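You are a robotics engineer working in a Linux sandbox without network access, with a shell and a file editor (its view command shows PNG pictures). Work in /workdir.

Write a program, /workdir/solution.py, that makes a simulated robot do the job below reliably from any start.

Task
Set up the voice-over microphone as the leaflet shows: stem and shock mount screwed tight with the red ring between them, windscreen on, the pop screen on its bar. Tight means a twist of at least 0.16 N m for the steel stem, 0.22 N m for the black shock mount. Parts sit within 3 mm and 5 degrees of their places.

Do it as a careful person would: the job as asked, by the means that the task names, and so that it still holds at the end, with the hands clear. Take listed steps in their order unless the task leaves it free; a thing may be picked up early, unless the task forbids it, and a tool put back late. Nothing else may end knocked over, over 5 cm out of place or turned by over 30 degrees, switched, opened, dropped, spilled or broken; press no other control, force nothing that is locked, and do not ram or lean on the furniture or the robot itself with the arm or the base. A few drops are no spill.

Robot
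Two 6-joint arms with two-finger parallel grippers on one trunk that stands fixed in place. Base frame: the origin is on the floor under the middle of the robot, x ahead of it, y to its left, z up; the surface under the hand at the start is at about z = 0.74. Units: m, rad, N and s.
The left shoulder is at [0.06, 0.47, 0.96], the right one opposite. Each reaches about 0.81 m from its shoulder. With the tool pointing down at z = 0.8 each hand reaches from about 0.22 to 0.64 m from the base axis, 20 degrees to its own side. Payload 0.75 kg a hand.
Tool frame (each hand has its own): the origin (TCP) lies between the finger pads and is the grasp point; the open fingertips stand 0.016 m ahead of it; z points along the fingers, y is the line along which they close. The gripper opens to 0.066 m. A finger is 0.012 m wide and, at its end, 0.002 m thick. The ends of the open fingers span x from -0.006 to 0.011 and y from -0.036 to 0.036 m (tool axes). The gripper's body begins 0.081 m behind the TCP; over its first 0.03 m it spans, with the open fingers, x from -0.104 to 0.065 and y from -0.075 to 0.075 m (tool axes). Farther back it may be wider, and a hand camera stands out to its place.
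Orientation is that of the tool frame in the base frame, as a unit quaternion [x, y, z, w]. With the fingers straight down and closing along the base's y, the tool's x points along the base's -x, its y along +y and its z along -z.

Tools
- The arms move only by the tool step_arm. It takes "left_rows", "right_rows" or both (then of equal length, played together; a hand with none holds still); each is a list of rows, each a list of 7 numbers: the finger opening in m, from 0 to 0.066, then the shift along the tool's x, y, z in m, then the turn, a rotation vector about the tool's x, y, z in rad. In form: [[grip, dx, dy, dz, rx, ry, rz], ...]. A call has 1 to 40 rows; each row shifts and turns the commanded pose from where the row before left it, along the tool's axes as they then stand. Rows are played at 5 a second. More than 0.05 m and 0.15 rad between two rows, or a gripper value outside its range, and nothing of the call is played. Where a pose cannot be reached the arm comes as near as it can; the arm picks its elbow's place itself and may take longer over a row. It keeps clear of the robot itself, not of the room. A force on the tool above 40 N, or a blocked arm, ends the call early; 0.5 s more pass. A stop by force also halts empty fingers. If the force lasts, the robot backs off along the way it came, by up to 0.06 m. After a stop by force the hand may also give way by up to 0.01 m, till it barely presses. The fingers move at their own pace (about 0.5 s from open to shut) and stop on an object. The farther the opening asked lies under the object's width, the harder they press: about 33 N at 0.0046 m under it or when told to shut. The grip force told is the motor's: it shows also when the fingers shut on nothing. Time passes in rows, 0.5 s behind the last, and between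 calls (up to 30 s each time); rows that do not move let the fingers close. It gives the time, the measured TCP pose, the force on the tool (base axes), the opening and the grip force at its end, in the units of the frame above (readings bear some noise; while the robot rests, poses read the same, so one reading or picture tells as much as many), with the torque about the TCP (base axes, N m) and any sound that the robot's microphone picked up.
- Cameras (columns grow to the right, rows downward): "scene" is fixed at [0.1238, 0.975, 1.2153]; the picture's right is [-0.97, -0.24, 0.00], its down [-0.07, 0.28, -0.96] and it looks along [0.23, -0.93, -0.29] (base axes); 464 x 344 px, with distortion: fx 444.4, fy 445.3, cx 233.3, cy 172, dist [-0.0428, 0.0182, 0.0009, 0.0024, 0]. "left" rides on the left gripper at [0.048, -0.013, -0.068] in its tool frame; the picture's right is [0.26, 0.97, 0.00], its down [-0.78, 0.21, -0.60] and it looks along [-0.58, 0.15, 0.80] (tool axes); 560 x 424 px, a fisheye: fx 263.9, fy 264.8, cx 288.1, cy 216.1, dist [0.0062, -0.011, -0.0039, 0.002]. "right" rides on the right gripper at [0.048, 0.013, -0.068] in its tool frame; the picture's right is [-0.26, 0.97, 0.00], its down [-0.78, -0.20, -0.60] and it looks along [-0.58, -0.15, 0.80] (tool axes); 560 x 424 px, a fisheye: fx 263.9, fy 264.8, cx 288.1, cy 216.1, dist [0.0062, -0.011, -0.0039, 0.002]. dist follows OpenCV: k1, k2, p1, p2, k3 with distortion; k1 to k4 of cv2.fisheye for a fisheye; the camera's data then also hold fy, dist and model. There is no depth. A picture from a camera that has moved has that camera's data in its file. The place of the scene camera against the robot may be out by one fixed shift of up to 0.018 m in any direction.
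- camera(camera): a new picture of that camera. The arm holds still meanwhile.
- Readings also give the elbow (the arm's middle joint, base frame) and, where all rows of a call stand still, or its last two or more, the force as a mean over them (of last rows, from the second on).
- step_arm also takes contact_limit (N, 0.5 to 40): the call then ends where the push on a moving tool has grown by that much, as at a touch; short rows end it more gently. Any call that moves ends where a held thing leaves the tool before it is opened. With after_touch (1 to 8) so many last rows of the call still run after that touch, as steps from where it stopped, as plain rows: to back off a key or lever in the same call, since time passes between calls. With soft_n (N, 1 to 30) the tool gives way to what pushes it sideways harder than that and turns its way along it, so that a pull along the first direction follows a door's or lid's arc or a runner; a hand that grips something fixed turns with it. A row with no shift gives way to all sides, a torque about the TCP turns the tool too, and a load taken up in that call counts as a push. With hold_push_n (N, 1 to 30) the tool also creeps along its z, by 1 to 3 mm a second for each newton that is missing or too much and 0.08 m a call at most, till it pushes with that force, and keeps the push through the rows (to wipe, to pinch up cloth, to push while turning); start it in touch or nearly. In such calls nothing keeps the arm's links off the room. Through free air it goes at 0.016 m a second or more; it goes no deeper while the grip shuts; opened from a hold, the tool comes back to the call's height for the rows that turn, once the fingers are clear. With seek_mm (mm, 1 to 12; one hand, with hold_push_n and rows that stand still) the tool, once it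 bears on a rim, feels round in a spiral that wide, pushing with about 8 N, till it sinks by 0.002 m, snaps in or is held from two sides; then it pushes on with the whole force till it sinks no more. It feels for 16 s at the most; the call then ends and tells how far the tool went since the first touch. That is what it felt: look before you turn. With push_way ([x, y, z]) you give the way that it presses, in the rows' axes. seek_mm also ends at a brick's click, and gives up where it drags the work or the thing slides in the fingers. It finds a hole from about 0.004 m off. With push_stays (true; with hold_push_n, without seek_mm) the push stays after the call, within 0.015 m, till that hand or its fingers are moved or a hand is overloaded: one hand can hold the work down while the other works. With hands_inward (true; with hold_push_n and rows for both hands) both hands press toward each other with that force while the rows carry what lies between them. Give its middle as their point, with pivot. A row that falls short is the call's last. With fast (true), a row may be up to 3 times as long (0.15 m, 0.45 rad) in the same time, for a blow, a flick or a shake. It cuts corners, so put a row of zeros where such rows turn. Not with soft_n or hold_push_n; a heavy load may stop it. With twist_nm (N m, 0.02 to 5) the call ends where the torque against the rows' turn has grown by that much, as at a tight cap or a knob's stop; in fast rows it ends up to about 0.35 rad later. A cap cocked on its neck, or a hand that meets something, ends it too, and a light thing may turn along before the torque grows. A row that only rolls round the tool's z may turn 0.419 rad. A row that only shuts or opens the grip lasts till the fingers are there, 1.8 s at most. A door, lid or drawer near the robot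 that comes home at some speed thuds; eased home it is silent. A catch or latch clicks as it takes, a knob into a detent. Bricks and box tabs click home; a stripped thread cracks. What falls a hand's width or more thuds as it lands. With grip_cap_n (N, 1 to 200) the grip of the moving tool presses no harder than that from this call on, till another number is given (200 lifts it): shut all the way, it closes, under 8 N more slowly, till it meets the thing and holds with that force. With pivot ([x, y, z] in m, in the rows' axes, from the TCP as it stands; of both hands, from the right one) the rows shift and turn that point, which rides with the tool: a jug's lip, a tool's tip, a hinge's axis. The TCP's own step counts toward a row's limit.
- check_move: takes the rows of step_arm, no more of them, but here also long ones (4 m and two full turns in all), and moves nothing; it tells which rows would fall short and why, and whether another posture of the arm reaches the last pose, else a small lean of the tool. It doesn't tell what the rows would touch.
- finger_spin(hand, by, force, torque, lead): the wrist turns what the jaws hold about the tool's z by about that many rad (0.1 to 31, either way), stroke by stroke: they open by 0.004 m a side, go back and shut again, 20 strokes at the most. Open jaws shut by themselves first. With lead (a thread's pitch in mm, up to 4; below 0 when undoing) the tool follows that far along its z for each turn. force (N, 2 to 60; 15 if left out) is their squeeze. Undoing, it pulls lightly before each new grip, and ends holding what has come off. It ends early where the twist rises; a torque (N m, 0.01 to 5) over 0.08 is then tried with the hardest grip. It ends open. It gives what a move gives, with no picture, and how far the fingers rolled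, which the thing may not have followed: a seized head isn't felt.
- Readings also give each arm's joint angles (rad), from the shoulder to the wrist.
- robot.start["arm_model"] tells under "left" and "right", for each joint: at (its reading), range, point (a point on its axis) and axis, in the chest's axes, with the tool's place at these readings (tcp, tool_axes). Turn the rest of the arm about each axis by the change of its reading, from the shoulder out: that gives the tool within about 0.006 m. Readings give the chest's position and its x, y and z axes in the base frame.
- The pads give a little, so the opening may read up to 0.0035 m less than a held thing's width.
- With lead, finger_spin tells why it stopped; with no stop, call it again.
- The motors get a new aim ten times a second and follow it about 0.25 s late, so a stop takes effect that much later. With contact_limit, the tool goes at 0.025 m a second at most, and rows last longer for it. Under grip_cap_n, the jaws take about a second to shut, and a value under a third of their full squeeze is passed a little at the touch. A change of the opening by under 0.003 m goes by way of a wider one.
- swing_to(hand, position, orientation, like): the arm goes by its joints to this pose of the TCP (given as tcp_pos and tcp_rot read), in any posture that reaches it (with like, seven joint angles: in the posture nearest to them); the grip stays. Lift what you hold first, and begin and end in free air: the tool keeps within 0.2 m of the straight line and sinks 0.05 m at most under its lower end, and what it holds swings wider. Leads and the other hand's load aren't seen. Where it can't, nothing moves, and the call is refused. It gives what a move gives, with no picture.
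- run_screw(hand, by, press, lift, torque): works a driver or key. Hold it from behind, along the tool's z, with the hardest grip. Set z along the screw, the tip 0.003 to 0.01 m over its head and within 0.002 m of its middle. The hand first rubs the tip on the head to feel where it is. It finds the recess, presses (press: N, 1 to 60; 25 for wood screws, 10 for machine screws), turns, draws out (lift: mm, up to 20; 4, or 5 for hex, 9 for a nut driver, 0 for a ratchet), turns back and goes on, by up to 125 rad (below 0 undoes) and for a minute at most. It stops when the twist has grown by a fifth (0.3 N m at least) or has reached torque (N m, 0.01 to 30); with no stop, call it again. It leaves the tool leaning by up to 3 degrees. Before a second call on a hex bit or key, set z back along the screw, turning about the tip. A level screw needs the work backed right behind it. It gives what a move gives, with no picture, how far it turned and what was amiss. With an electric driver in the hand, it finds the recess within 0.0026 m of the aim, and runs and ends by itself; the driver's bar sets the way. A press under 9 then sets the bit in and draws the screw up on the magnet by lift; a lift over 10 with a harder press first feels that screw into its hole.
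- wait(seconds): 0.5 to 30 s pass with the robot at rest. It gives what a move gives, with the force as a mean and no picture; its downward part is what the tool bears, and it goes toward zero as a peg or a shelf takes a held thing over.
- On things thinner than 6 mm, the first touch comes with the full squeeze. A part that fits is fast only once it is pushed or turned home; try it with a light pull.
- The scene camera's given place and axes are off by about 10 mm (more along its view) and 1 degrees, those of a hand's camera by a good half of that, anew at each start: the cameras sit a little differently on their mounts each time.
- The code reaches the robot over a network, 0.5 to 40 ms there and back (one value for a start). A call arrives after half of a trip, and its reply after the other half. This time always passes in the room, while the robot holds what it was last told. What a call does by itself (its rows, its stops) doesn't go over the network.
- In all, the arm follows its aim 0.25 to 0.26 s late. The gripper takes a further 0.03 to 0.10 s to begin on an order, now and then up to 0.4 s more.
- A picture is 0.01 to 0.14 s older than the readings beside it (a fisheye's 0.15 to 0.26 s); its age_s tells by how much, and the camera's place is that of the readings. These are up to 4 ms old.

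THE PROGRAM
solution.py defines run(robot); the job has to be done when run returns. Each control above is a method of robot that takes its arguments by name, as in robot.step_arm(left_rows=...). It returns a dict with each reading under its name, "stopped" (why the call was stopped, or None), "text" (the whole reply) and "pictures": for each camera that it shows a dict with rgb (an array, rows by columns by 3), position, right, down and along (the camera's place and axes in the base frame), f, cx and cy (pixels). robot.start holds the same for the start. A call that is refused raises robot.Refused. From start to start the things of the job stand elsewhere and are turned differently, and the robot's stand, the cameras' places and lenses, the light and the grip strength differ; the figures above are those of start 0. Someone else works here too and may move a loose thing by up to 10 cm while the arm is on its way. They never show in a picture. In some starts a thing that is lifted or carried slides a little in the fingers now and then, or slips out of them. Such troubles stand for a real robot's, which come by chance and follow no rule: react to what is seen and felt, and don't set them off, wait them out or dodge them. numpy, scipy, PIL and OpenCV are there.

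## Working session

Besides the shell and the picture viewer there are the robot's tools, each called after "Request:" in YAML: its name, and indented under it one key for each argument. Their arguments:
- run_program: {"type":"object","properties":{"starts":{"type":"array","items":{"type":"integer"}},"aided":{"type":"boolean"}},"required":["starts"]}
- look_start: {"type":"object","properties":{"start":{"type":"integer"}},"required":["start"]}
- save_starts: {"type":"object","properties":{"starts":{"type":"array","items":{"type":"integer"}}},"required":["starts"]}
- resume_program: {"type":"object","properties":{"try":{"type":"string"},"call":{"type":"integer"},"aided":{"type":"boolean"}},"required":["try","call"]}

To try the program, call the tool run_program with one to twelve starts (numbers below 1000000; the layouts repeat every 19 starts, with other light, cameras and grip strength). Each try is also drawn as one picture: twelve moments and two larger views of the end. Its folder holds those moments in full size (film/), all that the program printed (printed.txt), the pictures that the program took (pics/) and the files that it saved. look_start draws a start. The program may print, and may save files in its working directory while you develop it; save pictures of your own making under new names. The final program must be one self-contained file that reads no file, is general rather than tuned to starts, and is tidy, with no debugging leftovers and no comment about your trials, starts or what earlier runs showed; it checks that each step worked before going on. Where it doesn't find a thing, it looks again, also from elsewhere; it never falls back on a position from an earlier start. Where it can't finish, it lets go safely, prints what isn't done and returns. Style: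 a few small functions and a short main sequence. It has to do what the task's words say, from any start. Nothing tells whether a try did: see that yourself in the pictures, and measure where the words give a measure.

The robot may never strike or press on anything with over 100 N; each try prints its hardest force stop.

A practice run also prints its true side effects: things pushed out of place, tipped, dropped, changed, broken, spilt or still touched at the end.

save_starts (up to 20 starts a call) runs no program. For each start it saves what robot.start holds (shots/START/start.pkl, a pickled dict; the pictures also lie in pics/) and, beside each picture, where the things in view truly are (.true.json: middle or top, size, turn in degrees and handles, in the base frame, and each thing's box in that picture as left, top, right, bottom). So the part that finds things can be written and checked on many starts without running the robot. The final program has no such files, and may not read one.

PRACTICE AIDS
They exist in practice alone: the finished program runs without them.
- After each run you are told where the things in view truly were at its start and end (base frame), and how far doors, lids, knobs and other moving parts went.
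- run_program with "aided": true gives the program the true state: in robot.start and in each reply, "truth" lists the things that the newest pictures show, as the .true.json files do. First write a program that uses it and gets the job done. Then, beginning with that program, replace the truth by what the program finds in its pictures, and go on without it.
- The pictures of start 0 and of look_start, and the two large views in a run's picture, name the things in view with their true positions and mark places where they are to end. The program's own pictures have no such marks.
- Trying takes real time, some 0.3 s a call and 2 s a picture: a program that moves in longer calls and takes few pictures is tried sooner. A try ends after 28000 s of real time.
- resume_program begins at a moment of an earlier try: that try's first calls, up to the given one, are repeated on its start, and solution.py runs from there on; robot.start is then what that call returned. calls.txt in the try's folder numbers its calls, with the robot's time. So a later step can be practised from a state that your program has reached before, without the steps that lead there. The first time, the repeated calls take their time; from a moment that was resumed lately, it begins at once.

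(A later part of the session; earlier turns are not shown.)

Request:
run_program:
  starts: [400,401,402,403,404,405,406,407,408,409,410,411]

```text
start 400: the program ran to its end; ended at 1077 s after 845 calls; force stops 0; side effects: none; picture: runs/034_start400/film.png
truly, at the start (base frame, m): red damper ring middle [0.282, 0.179, 0.755], turned 94.0 degrees; silver microphone middle [0.425, -0.095, 0.814], turned -90.0 degrees; blue windscreen middle [0.415, -0.175, 0.778], turned -90.0 degrees; flat steel bar middle [0.295, -0.09, 0.824], turned -90.0 degrees; round pop screen middle [0.305, -0.165, 0.806], turned -90.0 degrees; steel stem middle [0.295, 0.13, 0.789], turned -90.0 degrees; black shock mount middle [0.41, 0.17, 0.77], turned -90.0 degrees; microphone leaflet middle [0.605, -0.043, 0.873], turned -89.0 degrees; microphone foot middle [0.365, 0.02, 0.764], turned -90.0 degrees; microphone parts board middle [0.365, 0.02, 0.755], turned -90.0 degrees
truly, at the end (base frame, m): red damper ring middle [0.398, 0.019, 0.835], turned 94.0 degrees; silver microphone middle [0.398, 0.019, 0.926], turned -75.0 degrees; blue windscreen middle [0.398, 0.019, 0.984], turned -120.0 degrees; flat steel bar middle [0.326, 0.019, 0.83], turned -90.0 degrees; round pop screen middle [0.326, 0.019, 0.944], turned -90.0 degrees; steel stem middle [0.398, 0.019, 0.81], turned 79.0 degrees; black shock mount middle [0.398, 0.019, 0.862], turned 70.0 degrees; silver sleeve middle [0.445, 0.595, 0.792], turned -90.0 degrees; black thumb nut middle [0.445, 0.535, 0.757], turned -90.0 degrees; black thumb nut middle [0.505, 0.535, 0.757], turned -90.0 degrees; silver sleeve middle [0.445, 0.65, 0.792], turned -90.0 degrees; black thumb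 nut middle [0.565, 0.535, 0.757], turned -90.0 degrees; white dust filter middle [0.625, 0.585, 0.802], turned -90.0 degrees; black thumb nut middle [0.625, 0.535, 0.757], turned -90.0 degrees; black fan cassette middle [0.625, 0.645, 0.798], turned -90.0 degrees
Trouble: the stem has slipped out of the fingers.
The stem is fitted.
The ring is fitted.
The shock mount is fitted.
The microphone is fitted.
Trouble: the windscreen is no longer where it was.
The windscreen is fitted.
The bar is fitted.
The pop screen is fitted.
The microphone is set up.

start 401: the program ran to its end; ended at 956 s after 770 calls; force stops 0; side effects: none; picture: runs/034_start401/film.png
truly, at the start (base frame, m): red damper ring middle [0.295, 0.16, 0.755], turned -90.0 degrees; silver microphone middle [0.425, -0.145, 0.814], turned -90.0 degrees; blue windscreen middle [0.415, -0.225, 0.778], turned -90.0 degrees; flat steel bar middle [0.295, -0.14, 0.824], turned -90.0 degrees; round pop screen middle [0.305, -0.215, 0.806], turned -90.0 degrees; steel stem middle [0.295, 0.08, 0.789], turned -90.0 degrees; black shock mount middle [0.41, 0.12, 0.77], turned -90.0 degrees; microphone foot middle [0.365, -0.03, 0.764], turned -90.0 degrees; microphone parts board middle [0.365, -0.03, 0.755], turned -90.0 degrees; microphone leaflet middle [0.649, -0.093, 0.873], turned -92.0 degrees
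truly, at the end (base frame, m): red damper ring middle [0.398, -0.03, 0.835], turned -44.0 degrees; silver microphone middle [0.398, -0.029, 0.926], turned -90.0 degrees; blue windscreen middle [0.398, -0.029, 0.984], turned -105.0 degrees; flat steel bar middle [0.325, -0.029, 0.83], turned -91.0 degrees; round pop screen middle [0.325, -0.029, 0.944], turned -91.0 degrees; steel stem middle [0.398, -0.03, 0.81], turned 89.0 degrees; black shock mount middle [0.398, -0.03, 0.862], turned 58.0 degrees; silver sleeve middle [0.445, 0.545, 0.792], turned -90.0 degrees; black thumb nut middle [0.445, 0.485, 0.757], turned -90.0 degrees; silver sleeve middle [0.445, 0.6, 0.792], turned -90.0 degrees; silver sleeve middle [0.51, 0.545, 0.792], turned -90.0 degrees; black thumb nut middle [0.505, 0.485, 0.757], turned -90.0 degrees; silver sleeve middle [0.51, 0.6, 0.792], turned -90.0 degrees; black thumb nut middle [0.565, 0.485, 0.757], turned -90.0 degrees; white dust filter middle [0.625, 0.535, 0.802], turned -90.0 degrees; black fan cassette middle [0.625, 0.595, 0.798], turned -90.0 degrees
The stem is fitted.
The ring is fitted.
The shock mount is fitted.
The microphone is fitted.
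The windscreen is fitted.
The bar is fitted.
The pop screen is fitted.
The microphone is set up.

start 402: the program ran to its end; ended at 956 s after 825 calls; force stops 0; side effects: none; picture: runs/034_start402/film.png
truly, at the start (base frame, m): red damper ring middle [0.34, 0.139, 0.755], turned 19.0 degrees; silver microphone middle [0.475, -0.145, 0.814], turned -90.0 degrees; blue windscreen middle [0.465, -0.225, 0.778], turned -90.0 degrees; flat steel bar middle [0.345, -0.14, 0.824], turned -90.0 degrees; round pop screen middle [0.355, -0.215, 0.806], turned -90.0 degrees; steel stem middle [0.345, 0.08, 0.789], turned -90.0 degrees; black shock mount middle [0.471, 0.108, 0.77], turned 6.0 degrees; microphone foot middle [0.415, -0.03, 0.764], turned -90.0 degrees; microphone parts board middle [0.415, -0.03, 0.755], turned -90.0 degrees; microphone leaflet middle [0.657, -0.077, 0.873], turned -90.0 degrees
truly, at the end (base frame, m): red damper ring middle [0.446, -0.031, 0.835], turned 2.0 degrees; silver microphone middle [0.445, -0.031, 0.926], turned -90.0 degrees; blue windscreen middle [0.446, -0.03, 0.984], turned -105.0 degrees; flat steel bar middle [0.373, -0.03, 0.83], turned -91.0 degrees; round pop screen middle [0.373, -0.03, 0.944], turned -91.0 degrees; steel stem middle [0.445, -0.031, 0.81], turned 74.0 degrees; black shock mount middle [0.445, -0.031, 0.862], turned 177.0 degrees; silver sleeve middle [0.495, 0.545, 0.792], turned -90.0 degrees; black thumb nut middle [0.495, 0.485, 0.757], turned -90.0 degrees; silver sleeve middle [0.56, 0.545, 0.792], turned -90.0 degrees; black thumb nut middle [0.555, 0.485, 0.757], turned -90.0 degrees; silver sleeve middle [0.56, 0.6, 0.792], turned -90.0 degrees
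The stem is fitted.
The ring is fitted.
The shock mount is fitted.
The microphone is fitted.
The windscreen is fitted.
The bar is fitted.
The pop screen is fitted.
The microphone is set up.

start 403: the program ran to its end; ended at 1054 s after 868 calls; force stops 0; side effects: none; picture: runs/034_start403/film.png
truly, at the start (base frame, m): red damper ring middle [0.445, 0.21, 0.755], turned -90.0 degrees; silver microphone middle [0.575, -0.095, 0.814], turned -90.0 degrees; blue windscreen middle [0.576, -0.168, 0.778], turned 74.0 degrees; flat steel bar middle [0.445, -0.09, 0.824], turned -90.0 degrees; round pop screen middle [0.455, -0.165, 0.806], turned -90.0 degrees; steel stem middle [0.445, 0.13, 0.789], turned -90.0 degrees; black shock mount middle [0.56, 0.17, 0.77], turned -90.0 degrees; microphone foot middle [0.515, 0.02, 0.764], turned -90.0 degrees; microphone parts board middle [0.515, 0.02, 0.755], turned -90.0 degrees
truly, at the end (base frame, m): red damper ring middle [0.546, 0.021, 0.835], turned -67.0 degrees; silver microphone middle [0.547, 0.022, 0.926], turned -105.0 degrees; blue windscreen middle [0.547, 0.022, 0.984], turned 45.0 degrees; flat steel bar middle [0.474, 0.022, 0.83], turned -90.0 degrees; round pop screen middle [0.474, 0.022, 0.944], turned -90.0 degrees; steel stem middle [0.546, 0.022, 0.81], turned 120.0 degrees; black shock mount middle [0.546, 0.022, 0.862], turned 102.0 degrees; silver sleeve middle [0.595, 0.595, 0.792], turned -90.0 degrees; black thumb nut middle [0.595, 0.535, 0.757], turned -90.0 degrees
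The stem is fitted.
The ring is fitted.
The shock mount is fitted.
The microphone is fitted.
The windscreen is fitted.
The bar is fitted.
The pop screen is fitted.
The microphone is set up.

start 404: the program ran to its end; ended at 1046 s after 842 calls; force stops 0; side effects: none; picture: runs/034_start404/film.png
truly, at the start (base frame, m): red damper ring middle [0.412, 0.219, 0.755], turned -108.0 degrees; silver microphone middle [0.525, -0.095, 0.814], turned -90.0 degrees; blue windscreen middle [0.534, -0.172, 0.778], turned 38.0 degrees; flat steel bar middle [0.395, -0.09, 0.824], turned -90.0 degrees; round pop screen middle [0.405, -0.165, 0.806], turned -90.0 degrees; steel stem middle [0.395, 0.13, 0.789], turned -90.0 degrees; black shock mount middle [0.51, 0.17, 0.77], turned -90.0 degrees; microphone foot middle [0.465, 0.02, 0.764], turned -90.0 degrees; microphone parts board middle [0.465, 0.02, 0.755], turned -90.0 degrees
truly, at the end (base frame, m): red damper ring middle [0.498, 0.021, 0.835], turned -155.0 degrees; silver microphone middle [0.497, 0.023, 0.926], turned -122.0 degrees; blue windscreen middle [0.498, 0.023, 0.984], turned 40.0 degrees; flat steel bar middle [0.425, 0.021, 0.83], turned -90.0 degrees; round pop screen middle [0.425, 0.021, 0.944], turned -90.0 degrees; steel stem middle [0.497, 0.022, 0.81], turned 91.0 degrees; black shock mount middle [0.497, 0.022, 0.862], turned 85.0 degrees; black thumb nut middle [0.605, 0.535, 0.757], turned -90.0 degrees
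The stem is fitted.
Trouble: the ring is no longer where it was.
The ring is fitted.
The shock mount is fitted.
The microphone is fitted.
The windscreen is fitted.
The bar is fitted.
The pop screen is fitted.
The microphone is set up.

start 405: the program ran to its end; ended at 1119 s after 867 calls; force stops 0; side effects: none; picture: runs/034_start405/film.png
truly, at the start (base frame, m): red damper ring middle [0.395, 0.11, 0.755], turned -90.0 degrees; silver microphone middle [0.525, -0.195, 0.814], turned -90.0 degrees; blue windscreen middle [0.525, -0.293, 0.778], turned 0.0 degrees; flat steel bar middle [0.395, -0.19, 0.824], turned -90.0 degrees; round pop screen middle [0.405, -0.265, 0.806], turned -90.0 degrees; steel stem middle [0.395, 0.03, 0.789], turned -90.0 degrees; black shock mount middle [0.51, 0.07, 0.77], turned -90.0 degrees; microphone foot middle [0.465, -0.08, 0.764], turned -90.0 degrees; microphone parts board middle [0.465, -0.08, 0.755], turned -90.0 degrees
truly, at the end (base frame, m): red damper ring middle [0.495, -0.084, 0.835], turned -112.0 degrees; silver microphone middle [0.495, -0.083, 0.926], turned -144.0 degrees; blue windscreen middle [0.495, -0.083, 0.984], turned -15.0 degrees; flat steel bar middle [0.422, -0.081, 0.83], turned -92.0 degrees; round pop screen middle [0.422, -0.081, 0.944], turned -92.0 degrees; steel stem middle [0.495, -0.084, 0.81], turned 87.0 degrees; black shock mount middle [0.495, -0.084, 0.862], turned 87.0 degrees; silver sleeve middle [0.545, 0.495, 0.792], turned -90.0 degrees; silver sleeve middle [0.545, 0.55, 0.792], turned -90.0 degrees; black thumb nut middle [0.545, 0.435, 0.757], turned -90.0 degrees; silver sleeve middle [0.61, 0.495, 0.792], turned -90.0 degrees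; silver sleeve middle [0.61, 0.55, 0.792], turned -90.0 degrees; black thumb nut middle [0.605, 0.435, 0.757], turned -90.0 degrees; black thumb nut middle [0.665, 0.435, 0.757], turned -90.0 degrees
The stem is fitted.
The ring is fitted.
The shock mount is fitted.
Trouble: the microphone has slipped out of the fingers.
Trouble: no hand can get at the microphone.
The microphone is fitted.
The windscreen is fitted.
The bar is fitted.
The pop screen is fitted.
The microphone is set up.

start 406: the program ran to its end; ended at 1009 s after 822 calls; force stops 0; side effects: none; picture: runs/034_start406/film.png
truly, at the start (base frame, m): red damper ring middle [0.295, 0.21, 0.755], turned -90.0 degrees; silver microphone middle [0.425, -0.095, 0.814], turned -90.0 degrees; blue windscreen middle [0.415, -0.175, 0.778], turned -90.0 degrees; flat steel bar middle [0.295, -0.09, 0.824], turned -90.0 degrees; round pop screen middle [0.305, -0.165, 0.806], turned -90.0 degrees; steel stem middle [0.282, 0.142, 0.789], turned -178.0 degrees; black shock mount middle [0.41, 0.17, 0.77], turned -90.0 degrees; microphone foot middle [0.365, 0.02, 0.764], turned -90.0 degrees; microphone parts board middle [0.365, 0.02, 0.755], turned -90.0 degrees; microphone leaflet middle [0.646, -0.027, 0.873], turned -85.0 degrees
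truly, at the end (base frame, m): red damper ring middle [0.395, 0.022, 0.835], turned -91.0 degrees; silver microphone middle [0.395, 0.022, 0.926], turned -107.0 degrees; blue windscreen middle [0.395, 0.022, 0.984], turned -120.0 degrees; flat steel bar middle [0.322, 0.022, 0.83], turned -90.0 degrees; round pop screen middle [0.322, 0.022, 0.944], turned -90.0 degrees; steel stem middle [0.395, 0.022, 0.81], turned 1.0 degrees; black shock mount middle [0.395, 0.022, 0.862], turned 73.0 degrees
The stem is fitted.
The ring is fitted.
The shock mount is fitted.
The microphone is fitted.
The windscreen is fitted.
The bar is fitted.
The pop screen is fitted.
The microphone is set up.

start 407: the program ran to its end; ended at 988 s after 787 calls; force stops 0; side effects: none; picture: runs/034_start407/film.png
truly, at the start (base frame, m): red damper ring middle [0.308, 0.09, 0.755], turned -9.0 degrees; silver microphone middle [0.425, -0.195, 0.814], turned -90.0 degrees; blue windscreen middle [0.434, -0.263, 0.778], turned -70.0 degrees; flat steel bar middle [0.295, -0.19, 0.824], turned -90.0 degrees; round pop screen middle [0.305, -0.265, 0.806], turned -90.0 degrees; steel stem middle [0.31, 0.013, 0.789], turned 96.0 degrees; black shock mount middle [0.41, 0.07, 0.77], turned -90.0 degrees; microphone foot middle [0.365, -0.08, 0.764], turned -90.0 degrees; microphone parts board middle [0.365, -0.08, 0.755], turned -90.0 degrees; microphone leaflet middle [0.65, -0.142, 0.873], turned -92.0 degrees
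truly, at the end (base frame, m): red damper ring middle [0.396, -0.078, 0.835], turned -9.0 degrees; silver microphone middle [0.397, -0.078, 0.926], turned -90.0 degrees; blue windscreen middle [0.397, -0.078, 0.984], turned -69.0 degrees; flat steel bar middle [0.324, -0.078, 0.83], turned -91.0 degrees; round pop screen middle [0.324, -0.078, 0.944], turned -91.0 degrees; steel stem middle [0.396, -0.078, 0.81], turned -85.0 degrees; black shock mount middle [0.396, -0.078, 0.862], turned 76.0 degrees; silver sleeve middle [0.445, 0.495, 0.792], turned -90.0 degrees; silver sleeve middle [0.445, 0.55, 0.792], turned -90.0 degrees; silver sleeve middle [0.51, 0.495, 0.792], turned -90.0 degrees; black thumb nut middle [0.445, 0.435, 0.757], turned -90.0 degrees; silver sleeve middle [0.51, 0.55, 0.792], turned -90.0 degrees; white dust filter middle [0.625, 0.485, 0.802], turned -90.0 degrees; black fan cassette middle [0.625, 0.545, 0.798], turned -90.0 degrees; black thumb nut middle [0.625, 0.435, 0.757], turned -90.0 degrees; drive chassis middle [0.478, 0.74, 0.817], turned -90.0 degrees
The stem is fitted.
The ring is fitted.
The shock mount is fitted.
The microphone is fitted.
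The windscreen is fitted.
Trouble: the bar is not seen on its seat.
The bar is fitted.
The pop screen is fitted.
The microphone is set up.

start 408: the program ran to its end; ended at 977 s after 818 calls; force stops 0; side effects: none; picture: runs/034_start408/film.png
truly, at the start (base frame, m): red damper ring middle [0.401, 0.225, 0.755], turned -75.0 degrees; silver microphone middle [0.525, -0.095, 0.814], turned -90.0 degrees; blue windscreen middle [0.515, -0.175, 0.778], turned -90.0 degrees; flat steel bar middle [0.395, -0.09, 0.824], turned -90.0 degrees; round pop screen middle [0.405, -0.165, 0.806], turned -90.0 degrees; steel stem middle [0.407, 0.114, 0.789], turned 29.0 degrees; black shock mount middle [0.51, 0.17, 0.77], turned -90.0 degrees; microphone foot middle [0.465, 0.02, 0.764], turned -90.0 degrees; microphone parts board middle [0.465, 0.02, 0.755], turned -90.0 degrees; microphone leaflet middle [0.717, -0.027, 0.873], turned -86.0 degrees
truly, at the end (base frame, m): red damper ring middle [0.497, 0.022, 0.835], turned -27.0 degrees; silver microphone middle [0.497, 0.021, 0.926], turned -121.0 degrees; blue windscreen middle [0.498, 0.021, 0.984], turned -111.0 degrees; flat steel bar middle [0.425, 0.021, 0.83], turned -90.0 degrees; round pop screen middle [0.425, 0.021, 0.944], turned -89.0 degrees; steel stem middle [0.497, 0.021, 0.81], turned -150.0 degrees; black shock mount middle [0.497, 0.021, 0.862], turned 71.0 degrees; silver sleeve middle [0.61, 0.595, 0.792], turned -90.0 degrees; black thumb nut middle [0.605, 0.535, 0.757], turned -90.0 degrees
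The stem is fitted.
The ring is fitted.
The shock mount is fitted.
The microphone is fitted.
The windscreen is fitted.
The bar is fitted.
The pop screen is fitted.
The microphone is set up.

start 409: the program ran to its end; ended at 1030 s after 868 calls; force stops 0; side effects: none; picture: runs/034_start409/film.png
truly, at the start (base frame, m): red damper ring middle [0.445, 0.11, 0.755], turned -90.0 degrees; silver microphone middle [0.575, -0.195, 0.814], turned -90.0 degrees; blue windscreen middle [0.565, -0.275, 0.778], turned -90.0 degrees; flat steel bar middle [0.445, -0.19, 0.824], turned -90.0 degrees; round pop screen middle [0.455, -0.265, 0.806], turned -90.0 degrees; steel stem middle [0.445, 0.03, 0.789], turned -90.0 degrees; black shock mount middle [0.56, 0.07, 0.77], turned -90.0 degrees; microphone foot middle [0.515, -0.08, 0.764], turned -90.0 degrees; microphone parts board middle [0.515, -0.08, 0.755], turned -90.0 degrees; microphone leaflet middle [0.762, -0.15, 0.873], turned -86.0 degrees
truly, at the end (base frame, m): red damper ring middle [0.547, -0.078, 0.835], turned -127.0 degrees; silver microphone middle [0.547, -0.079, 0.926], turned -93.0 degrees; blue windscreen middle [0.547, -0.079, 0.984], turned -121.0 degrees; flat steel bar middle [0.475, -0.078, 0.83], turned -90.0 degrees; round pop screen middle [0.475, -0.078, 0.944], turned -91.0 degrees; steel stem middle [0.547, -0.078, 0.81], turned 90.0 degrees; black shock mount middle [0.547, -0.078, 0.862], turned 79.0 degrees; silver sleeve middle [0.595, 0.495, 0.792], turned -90.0 degrees; black thumb nut middle [0.595, 0.435, 0.757], turned -90.0 degrees; silver sleeve middle [0.66, 0.55, 0.792], turned -90.0 degrees
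The stem is fitted.
The ring is fitted.
The shock mount is fitted.
The microphone is fitted.
The windscreen is fitted.
The bar is fitted.
The pop screen is fitted.
The microphone is set up.

start 410: the program ran to its end; ended at 944 s after 805 calls; force stops 0; side effects: none; picture: runs/034_start410/film.png
truly, at the start (base frame, m): red damper ring middle [0.305, 0.048, 0.755], turned -118.0 degrees; silver microphone middle [0.425, -0.245, 0.814], turned -90.0 degrees; blue windscreen middle [0.415, -0.325, 0.778], turned -90.0 degrees; flat steel bar middle [0.295, -0.24, 0.824], turned -90.0 degrees; round pop screen middle [0.305, -0.315, 0.806], turned -90.0 degrees; steel stem middle [0.315, -0.034, 0.789], turned -73.0 degrees; black shock mount middle [0.41, 0.02, 0.77], turned -90.0 degrees; microphone foot middle [0.365, -0.13, 0.764], turned -90.0 degrees; microphone parts board middle [0.365, -0.13, 0.755], turned -90.0 degrees; microphone leaflet middle [0.689, -0.215, 0.873], turned -92.0 degrees; black thumb nut middle [0.445, 0.385, 0.757], turned -90.0 degrees
truly, at the end (base frame, m): red damper ring middle [0.397, -0.129, 0.835], turned -118.0 degrees; silver microphone middle [0.397, -0.128, 0.926], turned -90.0 degrees; blue windscreen middle [0.397, -0.128, 0.984], turned -90.0 degrees; flat steel bar middle [0.325, -0.128, 0.83], turned -90.0 degrees; round pop screen middle [0.325, -0.127, 0.944], turned -90.0 degrees; steel stem middle [0.397, -0.128, 0.81], turned 107.0 degrees; black shock mount middle [0.397, -0.128, 0.862], turned 73.0 degrees; silver sleeve middle [0.445, 0.445, 0.792], turned -90.0 degrees; silver sleeve middle [0.445, 0.5, 0.792], turned -90.0 degrees; silver sleeve middle [0.51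, 0.445, 0.792], turned -90.0 degrees; silver sleeve middle [0.51, 0.5, 0.792], turned -90.0 degrees; black thumb nut middle [0.445, 0.385, 0.757], turned -90.0 degrees; black thumb nut middle [0.505, 0.385, 0.757], turned -90.0 degrees; white dust filter middle [0.625, 0.435, 0.802], turned -90.0 degrees; black fan cassette middle [0.625, 0.495, 0.798], turned -90.0 degrees; drive chassis middle [0.478, 0.69, 0.817], turned -90.0 degrees
The stem is fitted.
The ring is fitted.
The shock mount is fitted.
The microphone is fitted.
The windscreen is fitted.
The bar is fitted.
The pop screen is fitted.
The microphone is set up.

start 411: the program ran to its end; ended at 344 s after 178 calls; force stops 0; side effects: none; picture: runs/034_start411/film.png
truly, at the start (base frame, m): red damper ring middle [0.337, 0.129, 0.755], turned -100.0 degrees; silver microphone middle [0.475, -0.195, 0.814], turned -90.0 degrees; blue windscreen middle [0.452, -0.257, 0.778], turned -84.0 degrees; flat steel bar middle [0.345, -0.19, 0.824], turned -90.0 degrees; round pop screen middle [0.355, -0.265, 0.806], turned -90.0 degrees; steel stem middle [0.345, 0.03, 0.789], turned -90.0 degrees; black shock mount middle [0.46, 0.07, 0.77], turned -90.0 degrees; microphone foot middle [0.415, -0.08, 0.764], turned -90.0 degrees; microphone parts board middle [0.415, -0.08, 0.755], turned -90.0 degrees; microphone leaflet middle [0.661, -0.113, 0.873], turned -87.0 degrees; black thumb nut middle [0.495, 0.435, 0.757], turned -90.0 degrees
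truly, at the end (base frame, m): red damper ring middle [0.337, 0.129, 0.755], turned -100.0 degrees; silver microphone middle [0.475, -0.195, 0.814], turned -90.0 degrees; blue windscreen middle [0.452, -0.257, 0.778], turned -84.0 degrees; flat steel bar middle [0.345, -0.19, 0.824], turned -90.0 degrees; round pop screen middle [0.355, -0.265, 0.806], turned -90.0 degrees; steel stem middle [0.33, -0.018, 0.762], turned -18.0 degrees; black shock mount middle [0.46, 0.07, 0.77], turned -90.0 degrees; silver sleeve middle [0.495, 0.495, 0.792], turned -90.0 degrees; black thumb nut middle [0.495, 0.435, 0.757], turned -90.0 degrees; silver sleeve middle [0.56, 0.495, 0.792], turned -90.0 degrees; silver sleeve middle [0.56, 0.55, 0.792], turned -90.0 degrees
Trouble: the stem has slipped out of the fingers.
Trouble: no hand can get at the stem.
Trouble: no hand can get at the stem.
Trouble: no hand can get at the stem.
Trouble: no hand can get at the stem.
Trouble: no hand can get at the stem.
Giving up: the stem could not be fitted.
Not done: stem, ring, shock mount, microphone, windscreen, bar, pop screen.
```

```bash
cd /workdir; ls src dev; ls runs/034_start411/pics | wc -l; cat runs/034_start411/calls.txt | tail -130 | cut -c1-160
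```

```text
dev:
arm1.py
base.py
cases_22_206.pkl
cases_22_208.pkl
cases_22_214.pkl
cases_22_224.pkl
cases_22_233.pkl
cases_22_236.pkl
common.py
d.sh
dims.py
dome.py
dome2.py
drop_base.py
e.sh
fing1.py
fing2.py
fing3.py
foot.py
hold2.pkl
hold2.py
hold3.py
hold4.pkl
hold4.py
hold5.py
hold6.py
holds.py
hooks.py
kin.py
lag.py
lag2.py
lib.py
lib0.py
lib1.py
mkdrop.sh
ov.py
plantest.py
pt2.py
recal.py
replay.py
resid.py
shares.py
show.py
sl2.py
slides.py
snug.sh
srch.py
srch2.py
srch3.py
srch4.py
srch5.py
sum.py
survey.pkl
survey.py
survey2.pkl
survey2.py
t1.py
t10.py
t2.py
t3.py
t4.py
t5.py
t6.py
t7.py
t8.py
t9.py
tight.py
tr.sh
vis.py
w1.py
w2.py
w3.py
w4.py
watch.py
wide.py

src:
a_geom.py
b_vision.py
c_arm.py
d_bench.py
e_plan.py
f_skills.py
z_main.py
96
49 87.3 s wait
50 87.3 s camera
51 88.4 s step_arm
52 90.7 s step_arm
53 91.9 s step_arm
54 92.6 s step_arm
55 93.5 s step_arm
56 95.0 s step_arm
57 96.0 s step_arm
58 101.4 s step_arm
59 106.1 s step_arm
60 107.1 s wait
61 107.1 s camera
62 109.2 s step_arm
63 110.2 s wait
64 110.2 s camera
65 115.2 s step_arm
66 116.2 s wait
67 116.2 s camera
68 120.4 s step_arm
69 123.4 s step_arm
70 124.4 s wait
71 124.4 s camera
72 126.7 s step_arm
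73 127.7 s wait
74 127.7 s camera
75 133.7 s step_arm
76 134.7 s wait
77 134.7 s camera
78 165.4 s step_arm
79 166.2 s step_arm
80 167.7 s step_arm
81 168.4 s step_arm
82 173.0 s step_arm
83 177.6 s step_arm
84 178.6 s wait
85 178.6 s camera
86 180.5 s step_arm
87 181.5 s wait
88 181.5 s camera
89 185.7 s step_arm
90 186.7 s wait
91 186.7 s camera
92 190.9 s step_arm
93 194.3 s step_arm
94 195.3 s wait
95 195.3 s camera
96 197.9 s step_arm
97 198.9 s wait
98 198.9 s camera
99 203.5 s step_arm
100 204.5 s wait
101 204.5 s camera
102 209.1 s step_arm
103 209.8 s step_arm
104 211.3 s step_arm
105 212.0 s step_arm
106 215.1 s step_arm
107 219.4 s step_arm
108 220.4 s wait
109 220.4 s camera
110 223.3 s step_arm
111 224.3 s wait
112 224.3 s camera
113 229.6 s step_arm
114 230.6 s wait
115 230.6 s camera
116 235.0 s step_arm
117 238.2 s step_arm
118 239.2 s wait
119 239.3 s camera
120 242.2 s step_arm
121 243.2 s wait
122 243.2 s camera
123 248.2 s step_arm
124 249.2 s wait
125 249.2 s camera
126 253.5 s step_arm
127 254.2 s step_arm
128 255.8 s step_arm
129 256.5 s step_arm
130 259.1 s step_arm
131 263.4 s step_arm
132 264.4 s wait
133 264.4 s camera
134 266.1 s step_arm
135 267.1 s wait
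136 267.1 s camera
137 271.3 s step_arm
138 272.3 s wait
139 272.3 s camera
140 276.7 s step_arm
141 280.0 s step_arm
142 281.0 s wait
143 281.0 s camera
144 283.7 s step_arm
145 284.7 s wait
146 284.7 s camera
147 289.7 s step_arm
148 290.7 s wait
149 290.7 s camera
150 295.2 s step_arm
151 295.9 s step_arm
152 297.5 s step_arm
153 298.2 s step_arm
154 301.2 s step_arm
155 306.0 s step_arm
156 307.0 s wait
157 307.0 s camera
158 308.5 s step_arm
159 309.5 s wait
160 309.5 s camera
161 313.4 s step_arm
162 314.5 s wait
163 314.5 s camera
164 319.1 s step_arm
165 322.3 s step_arm
166 323.3 s wait
167 323.3 s camera
168 326.7 s step_arm
169 327.7 s wait
170 327.7 s camera
171 332.9 s step_arm
172 333.9 s wait
173 333.9 s camera
174 338.6 s step_arm
175 339.3 s step_arm
176 340.8 s step_arm
177 341.6 s step_arm
178 344.4 s step_arm
```

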